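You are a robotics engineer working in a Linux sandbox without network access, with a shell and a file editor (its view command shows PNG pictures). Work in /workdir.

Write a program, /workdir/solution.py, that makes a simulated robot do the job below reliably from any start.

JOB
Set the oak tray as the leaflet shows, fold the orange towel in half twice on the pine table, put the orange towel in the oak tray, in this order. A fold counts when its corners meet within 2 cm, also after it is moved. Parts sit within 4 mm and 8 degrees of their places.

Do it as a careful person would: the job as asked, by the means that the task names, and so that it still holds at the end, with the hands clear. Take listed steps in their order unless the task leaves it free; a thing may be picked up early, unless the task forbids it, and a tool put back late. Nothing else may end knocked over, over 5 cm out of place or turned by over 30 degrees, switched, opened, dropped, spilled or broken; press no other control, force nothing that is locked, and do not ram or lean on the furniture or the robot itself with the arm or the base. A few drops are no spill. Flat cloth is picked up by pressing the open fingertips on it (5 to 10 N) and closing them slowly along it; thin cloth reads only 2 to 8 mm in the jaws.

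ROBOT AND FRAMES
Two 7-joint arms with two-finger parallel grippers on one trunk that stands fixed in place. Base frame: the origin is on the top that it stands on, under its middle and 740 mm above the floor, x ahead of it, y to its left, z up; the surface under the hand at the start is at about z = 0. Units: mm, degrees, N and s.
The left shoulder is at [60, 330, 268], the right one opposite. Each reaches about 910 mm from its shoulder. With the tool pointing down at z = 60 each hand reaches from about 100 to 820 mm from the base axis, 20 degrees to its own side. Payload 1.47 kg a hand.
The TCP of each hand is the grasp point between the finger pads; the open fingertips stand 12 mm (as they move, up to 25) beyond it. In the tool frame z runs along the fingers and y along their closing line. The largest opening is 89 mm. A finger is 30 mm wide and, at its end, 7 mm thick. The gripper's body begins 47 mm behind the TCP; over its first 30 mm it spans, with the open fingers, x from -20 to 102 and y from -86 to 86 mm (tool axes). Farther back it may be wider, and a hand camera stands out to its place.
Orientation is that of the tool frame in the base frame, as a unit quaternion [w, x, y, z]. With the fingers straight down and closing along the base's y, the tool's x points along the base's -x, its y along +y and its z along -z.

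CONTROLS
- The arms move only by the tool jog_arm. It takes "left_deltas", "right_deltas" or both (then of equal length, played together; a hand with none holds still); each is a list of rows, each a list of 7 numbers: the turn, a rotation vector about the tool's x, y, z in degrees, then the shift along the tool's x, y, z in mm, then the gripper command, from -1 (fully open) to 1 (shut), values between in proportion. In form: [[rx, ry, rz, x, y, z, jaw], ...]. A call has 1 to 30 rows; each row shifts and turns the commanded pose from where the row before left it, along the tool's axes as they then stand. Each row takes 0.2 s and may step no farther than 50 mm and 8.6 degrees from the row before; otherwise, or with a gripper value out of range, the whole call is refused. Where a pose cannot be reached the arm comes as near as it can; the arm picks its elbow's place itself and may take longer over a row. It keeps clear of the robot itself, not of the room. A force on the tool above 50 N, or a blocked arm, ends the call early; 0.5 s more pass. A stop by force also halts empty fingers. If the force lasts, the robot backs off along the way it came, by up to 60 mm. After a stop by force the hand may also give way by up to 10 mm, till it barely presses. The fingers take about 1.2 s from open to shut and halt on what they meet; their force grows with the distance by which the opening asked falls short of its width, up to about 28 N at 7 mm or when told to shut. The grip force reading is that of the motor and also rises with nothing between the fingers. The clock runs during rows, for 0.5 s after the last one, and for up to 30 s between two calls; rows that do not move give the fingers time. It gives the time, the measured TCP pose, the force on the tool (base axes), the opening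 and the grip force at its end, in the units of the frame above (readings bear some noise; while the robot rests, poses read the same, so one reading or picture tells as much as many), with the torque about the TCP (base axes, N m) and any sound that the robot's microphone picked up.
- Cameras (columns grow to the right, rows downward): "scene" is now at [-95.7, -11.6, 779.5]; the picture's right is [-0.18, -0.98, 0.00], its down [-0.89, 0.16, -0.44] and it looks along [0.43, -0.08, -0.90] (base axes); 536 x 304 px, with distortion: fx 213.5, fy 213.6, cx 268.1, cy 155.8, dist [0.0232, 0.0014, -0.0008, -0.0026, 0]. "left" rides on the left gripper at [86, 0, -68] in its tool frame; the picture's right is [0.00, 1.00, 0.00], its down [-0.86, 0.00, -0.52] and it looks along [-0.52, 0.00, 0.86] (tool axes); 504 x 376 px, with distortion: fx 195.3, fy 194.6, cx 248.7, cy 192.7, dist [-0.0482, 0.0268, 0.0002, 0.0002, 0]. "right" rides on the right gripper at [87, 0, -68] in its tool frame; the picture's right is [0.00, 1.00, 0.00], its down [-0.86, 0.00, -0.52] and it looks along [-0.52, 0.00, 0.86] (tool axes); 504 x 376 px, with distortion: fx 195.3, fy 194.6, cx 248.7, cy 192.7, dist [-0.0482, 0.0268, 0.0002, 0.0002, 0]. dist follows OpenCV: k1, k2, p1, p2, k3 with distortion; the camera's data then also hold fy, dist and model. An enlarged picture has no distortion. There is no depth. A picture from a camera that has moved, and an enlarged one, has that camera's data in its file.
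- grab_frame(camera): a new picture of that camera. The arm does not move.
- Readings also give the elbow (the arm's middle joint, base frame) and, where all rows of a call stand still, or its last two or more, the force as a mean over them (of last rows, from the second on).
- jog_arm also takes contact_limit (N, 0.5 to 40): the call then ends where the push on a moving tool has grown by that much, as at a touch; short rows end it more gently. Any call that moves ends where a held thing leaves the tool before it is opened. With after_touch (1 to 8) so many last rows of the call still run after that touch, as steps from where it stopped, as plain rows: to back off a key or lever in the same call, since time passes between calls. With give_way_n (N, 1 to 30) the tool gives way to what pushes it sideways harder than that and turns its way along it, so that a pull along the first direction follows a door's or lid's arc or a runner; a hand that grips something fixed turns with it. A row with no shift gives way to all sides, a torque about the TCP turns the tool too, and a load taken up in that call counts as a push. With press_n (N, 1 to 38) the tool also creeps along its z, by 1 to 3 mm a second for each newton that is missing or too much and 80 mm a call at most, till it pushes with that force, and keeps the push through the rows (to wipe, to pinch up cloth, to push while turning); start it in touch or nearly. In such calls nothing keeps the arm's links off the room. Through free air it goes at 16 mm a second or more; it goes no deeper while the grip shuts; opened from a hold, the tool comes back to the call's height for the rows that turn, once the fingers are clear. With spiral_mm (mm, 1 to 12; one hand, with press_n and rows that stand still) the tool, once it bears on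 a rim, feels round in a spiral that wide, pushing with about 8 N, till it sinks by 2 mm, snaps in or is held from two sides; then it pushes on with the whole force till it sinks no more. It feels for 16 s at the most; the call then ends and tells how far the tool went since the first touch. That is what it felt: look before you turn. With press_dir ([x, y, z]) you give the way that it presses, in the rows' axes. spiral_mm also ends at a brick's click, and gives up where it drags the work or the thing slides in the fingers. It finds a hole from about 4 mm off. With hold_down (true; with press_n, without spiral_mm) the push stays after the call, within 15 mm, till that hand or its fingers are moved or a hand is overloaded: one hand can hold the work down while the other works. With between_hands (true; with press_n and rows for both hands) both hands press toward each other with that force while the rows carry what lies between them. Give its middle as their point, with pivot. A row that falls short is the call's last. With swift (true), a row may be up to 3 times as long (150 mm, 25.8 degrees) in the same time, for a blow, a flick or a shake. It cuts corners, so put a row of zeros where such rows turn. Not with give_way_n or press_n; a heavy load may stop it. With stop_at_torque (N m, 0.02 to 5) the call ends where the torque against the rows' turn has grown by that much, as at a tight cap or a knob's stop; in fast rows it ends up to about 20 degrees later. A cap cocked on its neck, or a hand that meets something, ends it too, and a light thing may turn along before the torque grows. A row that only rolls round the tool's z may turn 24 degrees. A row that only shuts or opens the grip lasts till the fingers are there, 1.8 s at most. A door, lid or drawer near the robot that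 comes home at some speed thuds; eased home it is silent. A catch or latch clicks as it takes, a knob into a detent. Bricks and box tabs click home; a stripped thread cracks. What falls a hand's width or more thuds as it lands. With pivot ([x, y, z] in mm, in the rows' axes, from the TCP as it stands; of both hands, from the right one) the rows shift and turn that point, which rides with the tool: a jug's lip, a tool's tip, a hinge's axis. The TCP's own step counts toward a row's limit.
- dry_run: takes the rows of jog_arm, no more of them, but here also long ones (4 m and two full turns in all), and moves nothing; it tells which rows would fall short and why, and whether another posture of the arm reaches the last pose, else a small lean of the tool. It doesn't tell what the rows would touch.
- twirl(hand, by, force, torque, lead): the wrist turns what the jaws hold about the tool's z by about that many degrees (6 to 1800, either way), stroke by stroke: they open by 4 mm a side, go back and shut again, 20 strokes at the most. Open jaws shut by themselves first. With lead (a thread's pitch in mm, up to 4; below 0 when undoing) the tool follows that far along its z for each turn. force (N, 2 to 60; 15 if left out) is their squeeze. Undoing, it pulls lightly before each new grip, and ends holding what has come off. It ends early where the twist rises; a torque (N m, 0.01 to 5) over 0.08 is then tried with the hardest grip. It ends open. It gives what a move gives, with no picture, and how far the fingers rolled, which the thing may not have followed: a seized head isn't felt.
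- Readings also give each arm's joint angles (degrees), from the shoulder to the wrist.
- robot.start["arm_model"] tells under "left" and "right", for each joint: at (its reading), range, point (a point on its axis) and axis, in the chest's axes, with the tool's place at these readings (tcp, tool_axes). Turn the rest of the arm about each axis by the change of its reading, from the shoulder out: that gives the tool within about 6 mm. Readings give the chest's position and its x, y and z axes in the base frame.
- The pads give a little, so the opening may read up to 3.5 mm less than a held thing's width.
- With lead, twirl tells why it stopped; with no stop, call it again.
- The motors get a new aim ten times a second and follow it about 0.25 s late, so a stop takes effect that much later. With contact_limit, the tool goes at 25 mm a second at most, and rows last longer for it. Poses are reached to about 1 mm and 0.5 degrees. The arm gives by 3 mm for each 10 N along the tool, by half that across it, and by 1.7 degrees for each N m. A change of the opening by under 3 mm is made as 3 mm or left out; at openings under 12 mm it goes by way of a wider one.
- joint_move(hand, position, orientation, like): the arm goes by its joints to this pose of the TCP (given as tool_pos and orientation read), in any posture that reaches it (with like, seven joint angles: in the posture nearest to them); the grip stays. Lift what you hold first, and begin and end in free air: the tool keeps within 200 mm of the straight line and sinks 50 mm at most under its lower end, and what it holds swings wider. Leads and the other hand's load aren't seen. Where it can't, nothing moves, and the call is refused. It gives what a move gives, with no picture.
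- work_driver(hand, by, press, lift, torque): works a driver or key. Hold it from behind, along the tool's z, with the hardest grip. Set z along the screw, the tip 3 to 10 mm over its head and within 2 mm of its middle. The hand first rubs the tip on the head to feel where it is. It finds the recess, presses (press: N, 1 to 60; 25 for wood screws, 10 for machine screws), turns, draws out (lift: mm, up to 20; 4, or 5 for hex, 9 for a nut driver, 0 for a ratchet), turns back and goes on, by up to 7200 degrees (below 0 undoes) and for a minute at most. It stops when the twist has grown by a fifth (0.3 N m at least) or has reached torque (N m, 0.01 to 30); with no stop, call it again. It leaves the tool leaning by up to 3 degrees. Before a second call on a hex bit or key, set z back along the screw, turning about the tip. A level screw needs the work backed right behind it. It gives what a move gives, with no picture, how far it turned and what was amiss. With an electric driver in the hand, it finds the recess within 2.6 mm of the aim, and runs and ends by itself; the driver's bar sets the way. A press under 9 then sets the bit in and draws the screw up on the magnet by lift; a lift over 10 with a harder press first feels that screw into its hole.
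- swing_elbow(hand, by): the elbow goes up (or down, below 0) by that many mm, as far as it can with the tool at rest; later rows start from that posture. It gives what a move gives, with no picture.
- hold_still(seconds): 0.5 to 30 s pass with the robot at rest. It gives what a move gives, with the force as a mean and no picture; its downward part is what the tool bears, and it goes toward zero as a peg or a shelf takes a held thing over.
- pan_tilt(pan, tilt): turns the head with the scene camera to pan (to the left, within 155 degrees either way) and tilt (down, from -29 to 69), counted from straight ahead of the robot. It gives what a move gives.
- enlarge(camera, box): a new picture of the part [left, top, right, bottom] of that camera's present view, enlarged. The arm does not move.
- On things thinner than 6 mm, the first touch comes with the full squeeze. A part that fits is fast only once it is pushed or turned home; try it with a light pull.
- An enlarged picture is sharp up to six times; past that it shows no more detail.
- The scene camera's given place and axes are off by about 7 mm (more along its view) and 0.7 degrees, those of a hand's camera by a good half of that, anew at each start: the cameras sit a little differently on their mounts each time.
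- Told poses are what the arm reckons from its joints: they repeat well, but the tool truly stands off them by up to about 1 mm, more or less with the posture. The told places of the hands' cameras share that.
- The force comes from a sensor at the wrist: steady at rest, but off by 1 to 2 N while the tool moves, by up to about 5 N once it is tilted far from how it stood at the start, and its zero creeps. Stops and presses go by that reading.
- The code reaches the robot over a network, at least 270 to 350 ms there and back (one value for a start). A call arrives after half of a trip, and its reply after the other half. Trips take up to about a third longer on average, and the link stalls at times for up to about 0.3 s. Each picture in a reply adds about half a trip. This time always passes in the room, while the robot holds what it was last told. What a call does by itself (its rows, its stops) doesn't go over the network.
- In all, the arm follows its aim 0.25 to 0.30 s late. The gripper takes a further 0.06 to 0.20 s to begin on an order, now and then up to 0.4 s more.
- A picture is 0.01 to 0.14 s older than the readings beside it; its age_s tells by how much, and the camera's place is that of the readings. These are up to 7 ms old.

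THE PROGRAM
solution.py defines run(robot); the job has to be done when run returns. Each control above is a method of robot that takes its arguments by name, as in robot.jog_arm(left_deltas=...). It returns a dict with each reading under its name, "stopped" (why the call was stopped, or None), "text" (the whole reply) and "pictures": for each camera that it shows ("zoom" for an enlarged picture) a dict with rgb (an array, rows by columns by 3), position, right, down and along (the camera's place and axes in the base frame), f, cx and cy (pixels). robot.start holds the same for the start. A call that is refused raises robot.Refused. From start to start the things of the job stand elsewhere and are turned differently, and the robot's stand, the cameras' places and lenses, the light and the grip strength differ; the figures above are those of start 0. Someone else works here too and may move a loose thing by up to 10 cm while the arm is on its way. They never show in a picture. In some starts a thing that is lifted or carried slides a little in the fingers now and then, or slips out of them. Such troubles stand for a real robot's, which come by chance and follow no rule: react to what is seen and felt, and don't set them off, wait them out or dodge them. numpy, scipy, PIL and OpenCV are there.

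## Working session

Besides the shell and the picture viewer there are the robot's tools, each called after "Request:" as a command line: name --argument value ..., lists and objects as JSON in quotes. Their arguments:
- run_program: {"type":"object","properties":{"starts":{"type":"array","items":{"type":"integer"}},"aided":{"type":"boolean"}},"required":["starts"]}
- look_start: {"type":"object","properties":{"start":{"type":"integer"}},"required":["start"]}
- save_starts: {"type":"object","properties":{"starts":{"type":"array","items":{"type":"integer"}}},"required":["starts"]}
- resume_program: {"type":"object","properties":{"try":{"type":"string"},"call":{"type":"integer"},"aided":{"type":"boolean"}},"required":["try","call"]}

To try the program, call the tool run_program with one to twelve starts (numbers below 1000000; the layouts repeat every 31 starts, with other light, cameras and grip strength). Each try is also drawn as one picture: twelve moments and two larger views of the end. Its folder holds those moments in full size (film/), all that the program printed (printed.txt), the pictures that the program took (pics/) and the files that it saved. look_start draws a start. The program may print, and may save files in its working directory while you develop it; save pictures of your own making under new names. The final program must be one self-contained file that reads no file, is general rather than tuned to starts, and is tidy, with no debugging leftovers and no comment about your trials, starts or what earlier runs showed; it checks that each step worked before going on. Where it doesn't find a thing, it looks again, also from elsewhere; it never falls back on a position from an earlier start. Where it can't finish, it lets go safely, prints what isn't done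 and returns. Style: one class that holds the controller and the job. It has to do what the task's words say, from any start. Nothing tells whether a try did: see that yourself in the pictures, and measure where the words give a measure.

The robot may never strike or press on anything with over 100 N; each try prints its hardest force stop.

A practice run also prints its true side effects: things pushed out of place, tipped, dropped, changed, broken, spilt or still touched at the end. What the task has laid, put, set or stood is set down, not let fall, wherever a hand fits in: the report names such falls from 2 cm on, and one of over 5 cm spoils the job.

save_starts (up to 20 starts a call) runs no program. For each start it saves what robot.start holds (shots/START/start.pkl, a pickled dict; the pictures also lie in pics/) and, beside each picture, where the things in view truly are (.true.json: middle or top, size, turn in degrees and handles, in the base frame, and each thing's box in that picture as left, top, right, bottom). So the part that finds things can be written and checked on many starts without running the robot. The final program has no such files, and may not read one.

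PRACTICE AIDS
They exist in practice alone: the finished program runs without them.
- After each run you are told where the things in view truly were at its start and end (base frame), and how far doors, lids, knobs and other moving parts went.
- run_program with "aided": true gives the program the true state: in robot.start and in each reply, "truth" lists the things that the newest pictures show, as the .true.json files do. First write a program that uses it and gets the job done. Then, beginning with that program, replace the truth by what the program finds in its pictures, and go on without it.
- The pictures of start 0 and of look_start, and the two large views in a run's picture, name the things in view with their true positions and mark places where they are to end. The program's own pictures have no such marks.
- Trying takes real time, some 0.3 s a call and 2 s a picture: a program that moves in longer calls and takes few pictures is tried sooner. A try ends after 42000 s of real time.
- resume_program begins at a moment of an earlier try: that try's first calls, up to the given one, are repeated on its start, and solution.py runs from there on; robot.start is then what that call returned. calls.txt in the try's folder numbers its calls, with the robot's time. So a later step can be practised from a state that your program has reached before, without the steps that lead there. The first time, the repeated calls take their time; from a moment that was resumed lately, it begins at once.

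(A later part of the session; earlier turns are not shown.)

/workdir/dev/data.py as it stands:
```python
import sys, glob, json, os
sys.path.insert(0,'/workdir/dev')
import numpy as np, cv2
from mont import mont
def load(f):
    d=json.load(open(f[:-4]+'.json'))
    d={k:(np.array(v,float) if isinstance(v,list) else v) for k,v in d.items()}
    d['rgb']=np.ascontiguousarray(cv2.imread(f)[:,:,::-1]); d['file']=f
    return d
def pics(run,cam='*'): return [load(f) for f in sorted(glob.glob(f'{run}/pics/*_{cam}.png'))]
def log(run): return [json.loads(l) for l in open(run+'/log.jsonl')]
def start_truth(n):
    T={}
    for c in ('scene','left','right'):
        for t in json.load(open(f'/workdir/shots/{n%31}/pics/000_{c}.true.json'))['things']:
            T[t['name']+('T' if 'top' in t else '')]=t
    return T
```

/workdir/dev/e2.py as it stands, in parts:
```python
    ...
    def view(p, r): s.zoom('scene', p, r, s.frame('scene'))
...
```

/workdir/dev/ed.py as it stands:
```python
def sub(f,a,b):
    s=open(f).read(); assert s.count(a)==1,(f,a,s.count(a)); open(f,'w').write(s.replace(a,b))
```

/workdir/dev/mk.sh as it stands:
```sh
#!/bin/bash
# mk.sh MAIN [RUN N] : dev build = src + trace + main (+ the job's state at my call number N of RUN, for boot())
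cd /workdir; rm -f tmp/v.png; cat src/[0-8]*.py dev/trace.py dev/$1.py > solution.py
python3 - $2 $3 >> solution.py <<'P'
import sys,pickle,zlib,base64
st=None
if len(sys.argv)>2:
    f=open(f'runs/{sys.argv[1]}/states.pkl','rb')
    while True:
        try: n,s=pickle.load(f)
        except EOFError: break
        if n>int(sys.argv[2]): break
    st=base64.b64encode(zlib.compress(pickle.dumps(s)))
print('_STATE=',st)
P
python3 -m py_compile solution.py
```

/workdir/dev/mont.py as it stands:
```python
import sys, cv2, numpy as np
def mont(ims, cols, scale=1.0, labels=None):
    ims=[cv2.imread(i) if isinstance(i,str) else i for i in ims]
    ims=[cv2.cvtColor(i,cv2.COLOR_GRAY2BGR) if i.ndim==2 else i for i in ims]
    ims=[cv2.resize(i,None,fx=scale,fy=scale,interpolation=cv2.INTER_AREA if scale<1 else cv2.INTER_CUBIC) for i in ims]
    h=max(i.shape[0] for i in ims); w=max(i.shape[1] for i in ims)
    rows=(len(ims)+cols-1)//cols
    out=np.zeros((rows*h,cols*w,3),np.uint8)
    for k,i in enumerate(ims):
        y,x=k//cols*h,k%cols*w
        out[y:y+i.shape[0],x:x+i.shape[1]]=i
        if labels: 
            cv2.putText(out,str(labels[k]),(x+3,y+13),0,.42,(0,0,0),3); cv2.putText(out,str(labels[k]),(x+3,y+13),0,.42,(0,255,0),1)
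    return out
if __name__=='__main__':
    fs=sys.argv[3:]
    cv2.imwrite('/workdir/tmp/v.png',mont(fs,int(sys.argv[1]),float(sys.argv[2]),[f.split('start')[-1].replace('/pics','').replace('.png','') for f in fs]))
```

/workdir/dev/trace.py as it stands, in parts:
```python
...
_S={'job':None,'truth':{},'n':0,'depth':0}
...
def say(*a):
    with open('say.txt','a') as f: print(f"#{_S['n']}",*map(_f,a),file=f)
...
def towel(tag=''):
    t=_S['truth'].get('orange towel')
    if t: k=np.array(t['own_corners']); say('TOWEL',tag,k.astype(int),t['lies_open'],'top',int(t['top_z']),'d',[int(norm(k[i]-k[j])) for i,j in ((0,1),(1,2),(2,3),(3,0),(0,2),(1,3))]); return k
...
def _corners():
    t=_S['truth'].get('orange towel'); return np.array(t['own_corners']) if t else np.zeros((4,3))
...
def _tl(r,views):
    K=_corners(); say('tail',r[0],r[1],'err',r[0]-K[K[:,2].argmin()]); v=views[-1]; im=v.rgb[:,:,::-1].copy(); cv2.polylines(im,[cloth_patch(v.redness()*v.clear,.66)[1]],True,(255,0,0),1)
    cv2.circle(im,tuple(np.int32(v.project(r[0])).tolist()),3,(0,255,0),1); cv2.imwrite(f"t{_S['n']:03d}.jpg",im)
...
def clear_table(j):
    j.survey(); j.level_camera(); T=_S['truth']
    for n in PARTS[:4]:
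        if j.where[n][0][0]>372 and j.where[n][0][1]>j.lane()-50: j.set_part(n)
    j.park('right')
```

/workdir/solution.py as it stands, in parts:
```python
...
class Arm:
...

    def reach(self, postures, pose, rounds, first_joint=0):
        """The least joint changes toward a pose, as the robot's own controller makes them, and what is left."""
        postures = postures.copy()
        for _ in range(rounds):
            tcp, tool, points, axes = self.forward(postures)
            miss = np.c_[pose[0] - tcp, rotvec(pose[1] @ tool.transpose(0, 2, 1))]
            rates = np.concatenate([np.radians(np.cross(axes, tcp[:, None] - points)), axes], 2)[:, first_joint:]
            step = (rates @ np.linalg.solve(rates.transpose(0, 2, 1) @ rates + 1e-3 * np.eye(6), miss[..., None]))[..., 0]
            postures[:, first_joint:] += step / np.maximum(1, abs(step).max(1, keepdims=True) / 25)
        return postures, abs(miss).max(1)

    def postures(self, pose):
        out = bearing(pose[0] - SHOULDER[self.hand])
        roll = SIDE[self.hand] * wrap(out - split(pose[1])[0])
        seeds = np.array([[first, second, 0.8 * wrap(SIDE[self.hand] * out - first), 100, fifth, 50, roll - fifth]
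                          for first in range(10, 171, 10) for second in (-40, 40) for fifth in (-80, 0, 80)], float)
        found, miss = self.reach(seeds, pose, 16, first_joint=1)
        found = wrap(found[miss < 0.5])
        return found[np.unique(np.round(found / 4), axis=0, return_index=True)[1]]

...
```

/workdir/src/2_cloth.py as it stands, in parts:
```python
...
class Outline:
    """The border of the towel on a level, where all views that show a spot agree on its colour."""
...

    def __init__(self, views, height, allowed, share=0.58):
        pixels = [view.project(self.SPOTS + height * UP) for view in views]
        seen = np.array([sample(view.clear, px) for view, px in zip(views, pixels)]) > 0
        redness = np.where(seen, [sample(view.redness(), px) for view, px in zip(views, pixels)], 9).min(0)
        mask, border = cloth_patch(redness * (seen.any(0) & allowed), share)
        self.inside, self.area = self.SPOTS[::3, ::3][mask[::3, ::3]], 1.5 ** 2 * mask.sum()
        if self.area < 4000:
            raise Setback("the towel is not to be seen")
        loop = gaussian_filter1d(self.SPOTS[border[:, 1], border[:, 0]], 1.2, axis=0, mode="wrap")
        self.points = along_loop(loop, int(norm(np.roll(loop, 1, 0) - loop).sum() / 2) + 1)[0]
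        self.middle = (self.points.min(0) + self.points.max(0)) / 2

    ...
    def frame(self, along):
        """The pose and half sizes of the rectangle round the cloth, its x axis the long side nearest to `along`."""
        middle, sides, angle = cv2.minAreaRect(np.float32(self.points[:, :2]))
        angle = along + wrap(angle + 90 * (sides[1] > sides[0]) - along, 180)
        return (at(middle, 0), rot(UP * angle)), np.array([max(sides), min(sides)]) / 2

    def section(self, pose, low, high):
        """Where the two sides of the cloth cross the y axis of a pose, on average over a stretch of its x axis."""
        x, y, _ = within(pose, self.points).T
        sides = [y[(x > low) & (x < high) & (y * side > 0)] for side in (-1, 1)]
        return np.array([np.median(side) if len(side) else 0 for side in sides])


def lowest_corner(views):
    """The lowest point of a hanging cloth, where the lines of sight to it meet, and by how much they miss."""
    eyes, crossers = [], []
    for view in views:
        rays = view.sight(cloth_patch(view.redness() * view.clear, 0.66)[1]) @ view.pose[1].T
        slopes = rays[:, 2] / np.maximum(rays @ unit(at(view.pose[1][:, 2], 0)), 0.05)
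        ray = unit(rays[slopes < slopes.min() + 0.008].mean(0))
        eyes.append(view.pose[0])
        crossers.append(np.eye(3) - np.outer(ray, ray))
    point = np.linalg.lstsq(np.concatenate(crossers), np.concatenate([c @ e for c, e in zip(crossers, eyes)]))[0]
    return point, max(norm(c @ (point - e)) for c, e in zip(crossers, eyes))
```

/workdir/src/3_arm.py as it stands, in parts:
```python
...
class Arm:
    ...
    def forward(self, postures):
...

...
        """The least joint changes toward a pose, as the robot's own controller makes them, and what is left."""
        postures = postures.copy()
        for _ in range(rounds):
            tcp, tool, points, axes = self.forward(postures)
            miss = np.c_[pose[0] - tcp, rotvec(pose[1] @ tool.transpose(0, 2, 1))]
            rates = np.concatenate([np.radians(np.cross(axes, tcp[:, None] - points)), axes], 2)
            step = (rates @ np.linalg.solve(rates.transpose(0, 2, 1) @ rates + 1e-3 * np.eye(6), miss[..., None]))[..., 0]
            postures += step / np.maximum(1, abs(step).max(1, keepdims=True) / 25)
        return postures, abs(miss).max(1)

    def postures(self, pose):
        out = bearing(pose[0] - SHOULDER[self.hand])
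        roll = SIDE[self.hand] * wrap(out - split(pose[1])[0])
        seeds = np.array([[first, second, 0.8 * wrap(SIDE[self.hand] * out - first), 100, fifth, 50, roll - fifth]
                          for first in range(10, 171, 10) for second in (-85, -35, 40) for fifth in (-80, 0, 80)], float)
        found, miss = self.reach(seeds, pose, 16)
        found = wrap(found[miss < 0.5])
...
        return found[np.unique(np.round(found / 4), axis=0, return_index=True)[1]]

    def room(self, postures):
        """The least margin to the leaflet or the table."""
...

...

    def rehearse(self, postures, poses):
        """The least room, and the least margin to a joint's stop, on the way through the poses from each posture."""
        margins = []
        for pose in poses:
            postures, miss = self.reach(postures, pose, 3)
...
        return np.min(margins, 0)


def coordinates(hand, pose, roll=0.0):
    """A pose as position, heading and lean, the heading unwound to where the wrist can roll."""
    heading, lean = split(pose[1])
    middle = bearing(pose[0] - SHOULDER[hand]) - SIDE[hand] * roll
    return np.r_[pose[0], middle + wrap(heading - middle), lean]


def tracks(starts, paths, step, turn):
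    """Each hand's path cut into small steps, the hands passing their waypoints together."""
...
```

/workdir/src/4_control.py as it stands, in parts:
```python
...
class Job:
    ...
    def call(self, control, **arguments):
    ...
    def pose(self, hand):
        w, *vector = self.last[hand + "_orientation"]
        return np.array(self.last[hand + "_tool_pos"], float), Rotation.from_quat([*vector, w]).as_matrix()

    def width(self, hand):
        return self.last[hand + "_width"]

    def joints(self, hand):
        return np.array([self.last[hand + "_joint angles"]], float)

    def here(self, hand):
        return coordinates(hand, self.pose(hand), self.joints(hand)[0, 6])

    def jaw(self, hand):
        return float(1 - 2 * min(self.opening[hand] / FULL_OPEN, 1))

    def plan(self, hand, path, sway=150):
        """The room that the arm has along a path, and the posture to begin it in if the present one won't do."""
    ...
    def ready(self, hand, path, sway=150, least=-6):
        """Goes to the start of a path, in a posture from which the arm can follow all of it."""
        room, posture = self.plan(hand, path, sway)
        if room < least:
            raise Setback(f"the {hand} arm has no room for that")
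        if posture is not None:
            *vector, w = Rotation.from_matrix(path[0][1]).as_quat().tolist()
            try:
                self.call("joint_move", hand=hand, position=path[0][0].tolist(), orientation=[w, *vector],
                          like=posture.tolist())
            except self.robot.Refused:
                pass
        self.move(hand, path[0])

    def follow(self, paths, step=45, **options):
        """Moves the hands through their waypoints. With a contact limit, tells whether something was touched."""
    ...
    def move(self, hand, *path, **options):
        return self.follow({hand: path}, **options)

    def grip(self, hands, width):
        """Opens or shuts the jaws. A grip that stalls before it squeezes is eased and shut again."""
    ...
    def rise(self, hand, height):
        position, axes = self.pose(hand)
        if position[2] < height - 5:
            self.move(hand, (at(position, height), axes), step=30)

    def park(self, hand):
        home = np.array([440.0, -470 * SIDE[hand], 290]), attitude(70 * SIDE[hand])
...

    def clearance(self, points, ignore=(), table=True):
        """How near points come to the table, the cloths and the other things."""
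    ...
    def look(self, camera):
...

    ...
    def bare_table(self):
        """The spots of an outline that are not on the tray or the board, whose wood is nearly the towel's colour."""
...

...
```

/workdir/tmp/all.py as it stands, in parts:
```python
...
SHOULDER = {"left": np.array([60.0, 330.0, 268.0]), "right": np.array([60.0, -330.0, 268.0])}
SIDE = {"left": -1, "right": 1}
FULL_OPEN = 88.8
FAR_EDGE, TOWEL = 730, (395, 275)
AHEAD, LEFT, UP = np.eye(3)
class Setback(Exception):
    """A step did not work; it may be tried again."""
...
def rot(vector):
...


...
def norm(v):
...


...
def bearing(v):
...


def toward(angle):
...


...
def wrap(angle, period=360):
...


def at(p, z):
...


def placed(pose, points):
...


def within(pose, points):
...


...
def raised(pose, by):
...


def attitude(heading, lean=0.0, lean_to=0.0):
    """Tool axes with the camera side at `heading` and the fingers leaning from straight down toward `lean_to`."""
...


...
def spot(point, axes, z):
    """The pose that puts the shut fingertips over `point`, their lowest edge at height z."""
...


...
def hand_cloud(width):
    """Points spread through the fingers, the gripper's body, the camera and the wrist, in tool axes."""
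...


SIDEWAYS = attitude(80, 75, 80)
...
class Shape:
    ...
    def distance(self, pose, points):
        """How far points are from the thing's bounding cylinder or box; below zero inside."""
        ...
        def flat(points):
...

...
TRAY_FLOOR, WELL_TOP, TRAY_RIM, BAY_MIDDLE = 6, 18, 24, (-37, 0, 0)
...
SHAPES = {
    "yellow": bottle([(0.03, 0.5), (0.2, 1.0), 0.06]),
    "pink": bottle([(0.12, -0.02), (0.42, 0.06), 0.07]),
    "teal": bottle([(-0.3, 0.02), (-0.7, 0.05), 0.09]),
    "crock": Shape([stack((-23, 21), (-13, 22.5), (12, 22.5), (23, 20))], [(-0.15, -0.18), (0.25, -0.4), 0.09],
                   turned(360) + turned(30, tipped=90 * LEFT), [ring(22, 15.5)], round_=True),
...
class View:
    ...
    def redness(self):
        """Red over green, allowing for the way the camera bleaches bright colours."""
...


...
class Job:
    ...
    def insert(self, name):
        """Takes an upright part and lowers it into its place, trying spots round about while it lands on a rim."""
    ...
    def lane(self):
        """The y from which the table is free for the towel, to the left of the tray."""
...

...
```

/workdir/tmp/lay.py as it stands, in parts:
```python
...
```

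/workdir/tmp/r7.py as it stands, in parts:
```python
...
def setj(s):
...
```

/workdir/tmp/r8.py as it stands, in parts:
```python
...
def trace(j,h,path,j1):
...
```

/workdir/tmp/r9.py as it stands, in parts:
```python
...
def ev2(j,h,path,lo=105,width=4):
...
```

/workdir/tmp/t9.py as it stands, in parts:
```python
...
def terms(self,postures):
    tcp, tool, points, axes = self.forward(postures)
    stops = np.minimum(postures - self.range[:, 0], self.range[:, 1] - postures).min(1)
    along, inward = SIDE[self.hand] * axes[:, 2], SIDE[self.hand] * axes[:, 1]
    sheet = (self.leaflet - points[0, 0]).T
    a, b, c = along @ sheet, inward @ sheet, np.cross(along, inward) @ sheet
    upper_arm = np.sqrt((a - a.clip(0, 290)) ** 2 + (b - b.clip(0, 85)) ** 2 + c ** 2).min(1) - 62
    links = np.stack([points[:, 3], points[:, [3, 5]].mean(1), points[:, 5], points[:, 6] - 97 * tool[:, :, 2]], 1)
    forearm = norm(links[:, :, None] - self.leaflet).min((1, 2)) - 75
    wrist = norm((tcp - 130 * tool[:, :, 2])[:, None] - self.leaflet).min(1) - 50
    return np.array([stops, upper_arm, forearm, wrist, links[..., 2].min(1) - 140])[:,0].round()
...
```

```bash
cd /workdir; python3 - <<'P'
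import sys; sys.path.insert(0,'dev')
from ed import sub
f='src/3_arm.py'
sub(f,'def reach(self, postures, pose, rounds, first_joint=0):','def reach(self, postures, pose, rounds):')
sub(f,'axes], 2)[:, first_joint:]','axes], 2)')
sub(f,'postures[:, first_joint:] += step','postures += step')
sub(f,'self.reach(seeds, pose, 16, first_joint=1)','self.reach(seeds, pose, 16)')
sub(f,'found = wrap(found[miss < 0.5])','found = wrap(found[miss < 0.5])\n        found = found[(found[:, 0] > 0) & (self.margin(found) > 0)]')
sub(f,'''    def rehearse(''','''    def margin(self, postures):
        """The least margin to a joint's stop."""
        return np.minimum(postures - self.range[:, 0], self.range[:, 1] - postures).min(1)

    def rehearse(''')
sub(f,'''            stops = np.minimum(postures - self.range[:, 0], self.range[:, 1] - postures).min(1)
            margins.append([self.room(postures), np.where(miss > 3, -miss - 20, stops)])''','''            margins.append([self.room(postures), np.where(miss > 3, -miss - 20, self.margin(postures))])''')
P
time python3 tmp/r9.py; cat > tmp/r11.py <<'P'
from r7 import *
j=setj(18); a=j.arms['right']
for p in (spot([640,70],attitude(45,45,33),330),spot([450,-100],attitude(20),20),spot([600,-200],attitude(-60),150)):
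    t=time.time(); Q=a.postures(p); print(round(time.time()-t,2),len(Q),[tuple(q) for q in np.int32(Q[:,:2]).tolist()])
P
python3 tmp/r11.py
```

```text
26 | -73 |  52/ 25@134,-14 g 68 |  47/ 32@114,-63 g 34 |  46/ 29@126,-64 g 18 |  46/ 29@137,-69 g 30
2 | -16 |  25/ 13@146,-14 g 67 |  25/ 28@127,-61 g 27 |  24/ 27@137,-65 g 12 |  23/ 25@147,-74 g 25
29 | 40 |  74/  9@136,-26 g112 |  52/ 19@140,-58 g 29 |  52/ 17@147,-63 g  7 |  50/ 15@158,-75 g 26
21 | 40 |  56/  9@136,-25 g 67 |  52/ 19@140,-58 g 34 |  52/ 18@147,-63 g 17 |  50/ 16@158,-75 g 30
5 | 55 |  61/  6@138,-27 g 67 |  53/ 17@143,-57 g 29 |  52/ 15@150,-62 g 14 |  51/ 13@161,-75 g 27
18 | 70 |  56/  2@140,-29 g 70 |  53/ 14@146,-57 g 34 |  53/ 12@153,-62 g 20 |  51/ 10@164,-74 g 29
17 | 79 |  74/ -4@142,-29 g 67 |  54/ 12@148,-55 g 29 |  53/ 11@155,-62 g 14 |  52/  8@165,-74 g 26
26 | -73 |  52/ 25@134,-14 g 68 |  52/ 34@114,-63 g 36 |  52/ 32@130,-63 g 21 |  52/ 31@137,-69 g 37
2 | -16 |  25/ 13@146,-14 g 67 |  24/ 26@127,-61 g 36 |  23/ 24@140,-63 g 13 |  23/ 23@147,-75 g 34
29 | 40 |  74/  9@136,-26 g112 |  67/ 17@140,-58 g 36 |  67/ 15@150,-58 g 12 |  64/ 14@158,-75 g 36
21 | 40 |  56/  9@136,-25 g 67 |  56/ 17@140,-58 g 43 |  55/ 15@150,-59 g 18 |  54/ 14@158,-75 g 37
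5 | 55 |  61/  6@138,-27 g 67 |  61/ 15@143,-57 g 38 |  60/ 12@153,-58 g 15 |  60/ 11@161,-75 g 34
18 | 70 |  56/  2@140,-29 g 70 |  55/ 12@146,-57 g 35 |  55/  9@156,-59 g 23 |  54/  8@164,-74 g 38
17 | 79 |  74/ -4@142,-29 g 67 |  23/ 11@142, 33 g 36 |  68/  7@158,-59 g 16 |  65/  6@165,-74 g 33
0.02 73 [(0, 15), (4, 14), (9, 13), (8, 14), (14, 13), (15, 13), (21, 12), (22, 12), (22, 12), (27, 12), (31, 12), (37, 12), (36, 12), (40, 12), (39, 12), (45, 12), (42, 12), (48, 12), (53, 13), (51, 12), (55, 13), (58, 13), (58, 13), (63, 14), (64, 14), (64, 14), (66, 14), (73, 16), (72, 15), (77, 17), (76, 17), (78, 17), (81, 19), (79, 18), (84, 20), (85, 21), (82, 19), (88, 23), (91, 26), (94, 29), (95, 33), (94, 30), (96, 35), (97, 40), (97, 38), (152, -62), (152, -58), (152, -61), (152, -61), (152, -56), (151, -54), (151, -52), (151, -46), (151, -43), (151, -44), (151, -40), (152, -37), (152, -37), (154, -31), (157, -27), (155, -29), (158, -26), (158, -26), (162, -22), (162, -22), (164, -21), (163, -21), (168, -19), (167, -19), (166, -20), (169, -18), (166, -20), (172, -17)]
0.02 82 [(1, 16), (2, 16), (13, 15), (10, 15), (14, 15), (20, 15), (22, 15), (28, 14), (26, 14), (30, 14), (34, 14), (41, 15), (39, 15), (45, 15), (49, 15), (47, 15), (53, 16), (50, 15), (57, 16), (56, 16), (61, 17), (58, 16), (59, 17), (65, 18), (69, 19), (66, 18), (70, 19), (72, 20), (71, 19), (77, 21), (76, 21), (76, 21), (81, 23), (80, 23), (78, 22), (80, 23), (82, 24), (83, 24), (89, 29), (87, 27), (90, 30), (92, 31), (94, 33), (96, 37), (94, 34), (95, 35), (97, 39), (98, 41), (98, 40), (99, 43), (134, -78), (135, -74), (135, -71), (135, -73), (135, -67), (136, -62), (137, -54), (138, -50), (139, -48), (141, -42), (140, -45), (143, -38), (145, -35), (145, -36), (146, -34), (149, -31), (149, -30),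 (148, -32), (147, -33), (153, -27), (151, -29), (155, -26), (157, -24), (156, -25), (161, -22), (159, -23), (162, -22), (164, -21), (165, -21), (169, -19), (173, -18), (170, -19)]
0.02 79 [(5, 19), (3, 19), (7, 19), (10, 18), (15, 18), (19, 19), (18, 19), (25, 19), (29, 19), (28, 19), (33, 20), (32, 20), (37, 20), (34, 20), (39, 21), (38, 21), (43, 22), (42, 22), (49, 24), (47, 23), (49, 24), (50, 24), (52, 25), (57, 28), (55, 26), (58, 29), (58, 29), (61, 31), (60, 30), (62, 31), (62, 32), (63, 33), (65, 35), (66, 36), (68, 40), (68, 39), (69, 43), (69, 42), (70, 45), (70, 46), (134, -67), (134, -67), (134, -63), (134, -60), (134, -61), (134, -56), (135, -50), (135, -51), (134, -52), (136, -46), (135, -49), (137, -42), (136, -45), (139, -38), (139, -38), (139, -38), (141, -35), (139, -37), (142, -34), (145, -31), (144, -32), (143, -33), (145, -31), (146, -30), (149, -28), (149, -28), (148, -29), (151, -27), (150, -28), (157, -24), (154, -25), (154, -25), (161, -22), (159, -23), (164, -22), (162, -22), (168, -21), (167, -21), (172, -20)]
real	0m5.000s
user	0m4.535s
sys	0m0.303s
```

```bash
cd /workdir; cat > tmp/r12.py <<'P'
from r9 import *
def draw(y,hd,lean,to,drop,end,e): return [spot([x,y],attitude(hd,l,to),z) for x,z,l in ((640,drop+50,lean-5),(748,drop+20,lean),(748,50,lean),(680,20,lean-5),(end,10,e))]
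def pin(p,hd,l=0,to=0): return [spot(p,attitude(hd,l,to),z) for z in (90,0,90)]
S=(26,2,29,18,17)
print('right whole')
for s in S:
    j=setj(s); y=j.lane(); tail=np.array([525,y+60,150]); lean,to=50,33
    P=[(tail-130*SIDEWAYS[:,2],SIDEWAYS),(tail,SIDEWAYS)]+[spot([x,y],attitude(70,l,to),z) for x,z,l in ((470,330,35),(425,262,35),(600,205,42),(700,110,lean-5),(710,25,lean-5))]
    print(s,ev2(j,'right',P),ev2(j,'right',P+draw(y,45,50,33,280,450,25)),ev2(j,'right',pin([575,y+15],90)+draw(y+15,90,50,33,140,480,25)),sep=' | ')
for lean,to in ((35,0),(35,-33),(50,-33)):
  print('left',lean,to)
  for s in S:
    j=setj(s); y=j.lane(); top=np.array([535,y+110,610])
    P=[[(top,attitude(-85,35,-20))]+[spot([x,y+450],attitude(-70,l,to),z) for x,z,l in ((470,330,20),(425,262,20),(600,205,25),(700,110,30),(710,25,30))],
       pin([500,y+300],0)+draw(y+390,-45,lean,to,280,450,20), pin([575,y+380],-90)+draw(y+385,-90,lean,to,140,480,20), pin([540,y+195],0)+draw(y+90,-90,lean,to,200,490,30)]
    print(s,int(y),*[ev2(j,'left',p,0) for p in P],sep=' | ')
P
python3 tmp/r12.py
```

```text
right whole
26 |  11/ 18@134,-14 g 34 |   1/  8@120,-20 g 18 |  44/ 21@153,-71 g 30
2 |  11/ -1@105,-102 g 27 |  11/-14@105,-102 g 12 |  16/ 11@164,-73 g 25
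29 |  29/  6@132,-30 g 29 |  23/ -5@128,-36 g  7 |  52/  0@175,-74 g 26
18 |   2/  3@120,-112 g 34 |   2/  3@120,-112 g 20 | none
17 |   2/  3@122,-111 g 29 |   2/  3@122,-111 g 14 | none
left 35 0
26 | -73 |  96/ 31@ 82,  9 g215 |  98/ 28@115,-44 g123 |  98/ 33@117,-57 g142 |  23/ 10@ 20, 18 g 35
2 | -16 |  95/ 41@127,-18 g238 |  98/ 28@105,-46 g159 |  96/ 34@110,-59 g172 | 107/ 20@129,-70 g 35
29 | 40 |  54/ 40@105,-20 g224 |  54/ 30@ 98,-51 g147 |  54/ 36@105,-61 g156 |  54/ 29@120,-72 g 35
18 | 70 |  79/ 39@ 97,-21 g269 |  83/ 32@ 94,-54 g182 |  84/ 37@103,-62 g182 |  84/ 34@116,-71 g 40
17 | 79 |  42/ 40@ 96,-22 g236 |  42/ 33@ 93,-54 g167 |  42/ 38@102,-62 g184 |  42/ 35@114,-67 g 53
left 35 -33
26 | -73 |  27/ 35@ 44,  6 g220 |  83/ 30@115,-48 g130 |  82/ 35@116,-59 g147 |  91/ 20@139,-59 g 40
2 | -16 |  43/ 40@ 33, -2 g250 |  83/ 31@105,-49 g173 |  82/ 36@110,-59 g184 |  89/ 29@129,-61 g 47
29 | 40 |  53/ 40@ 91,-14 g235 |  54/ 34@ 97,-46 g156 |  54/ 35@106,-56 g168 |  54/ 36@120,-54 g 40
18 | 70 |  77/ 40@ 84,-16 g283 |  83/ 35@ 94,-46 g182 |  83/ 36@104,-57 g193 |  84/ 37@116,-52 g 48
17 | 79 |  41/ 40@ 83,-17 g247 |  42/ 36@ 93,-44 g176 |  42/ 35@103,-58 g193 |  42/ 36@115,-51 g 80
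left 50 -33
26 | -73 |  27/ 35@ 44,  6 g220 |  27/ 24@115,-54 g130 |  26/ 25@116,-63 g147 |  48/ 26@138,-63 g 40
2 | -16 |  43/ 40@ 33, -2 g250 |  26/ 24@105,-49 g173 |  25/ 24@110,-62 g184 |  45/ 29@129,-59 g 47
29 | 40 |  53/ 40@ 91,-14 g235 |  28/ 25@ 97,-46 g156 |  26/ 24@105,-61 g168 |  39/ 27@120,-60 g 40
18 | 70 |  77/ 40@ 84,-16 g283 |  30/ 25@ 94,-46 g182 |  28/ 24@104,-57 g193 |  38/ 25@116,-55 g 48
17 | 79 |  41/ 40@ 83,-17 g247 |  31/ 26@ 93,-44 g176 |  29/ 26@103,-58 g193 |  36/ 26@114,-56 g 80
```

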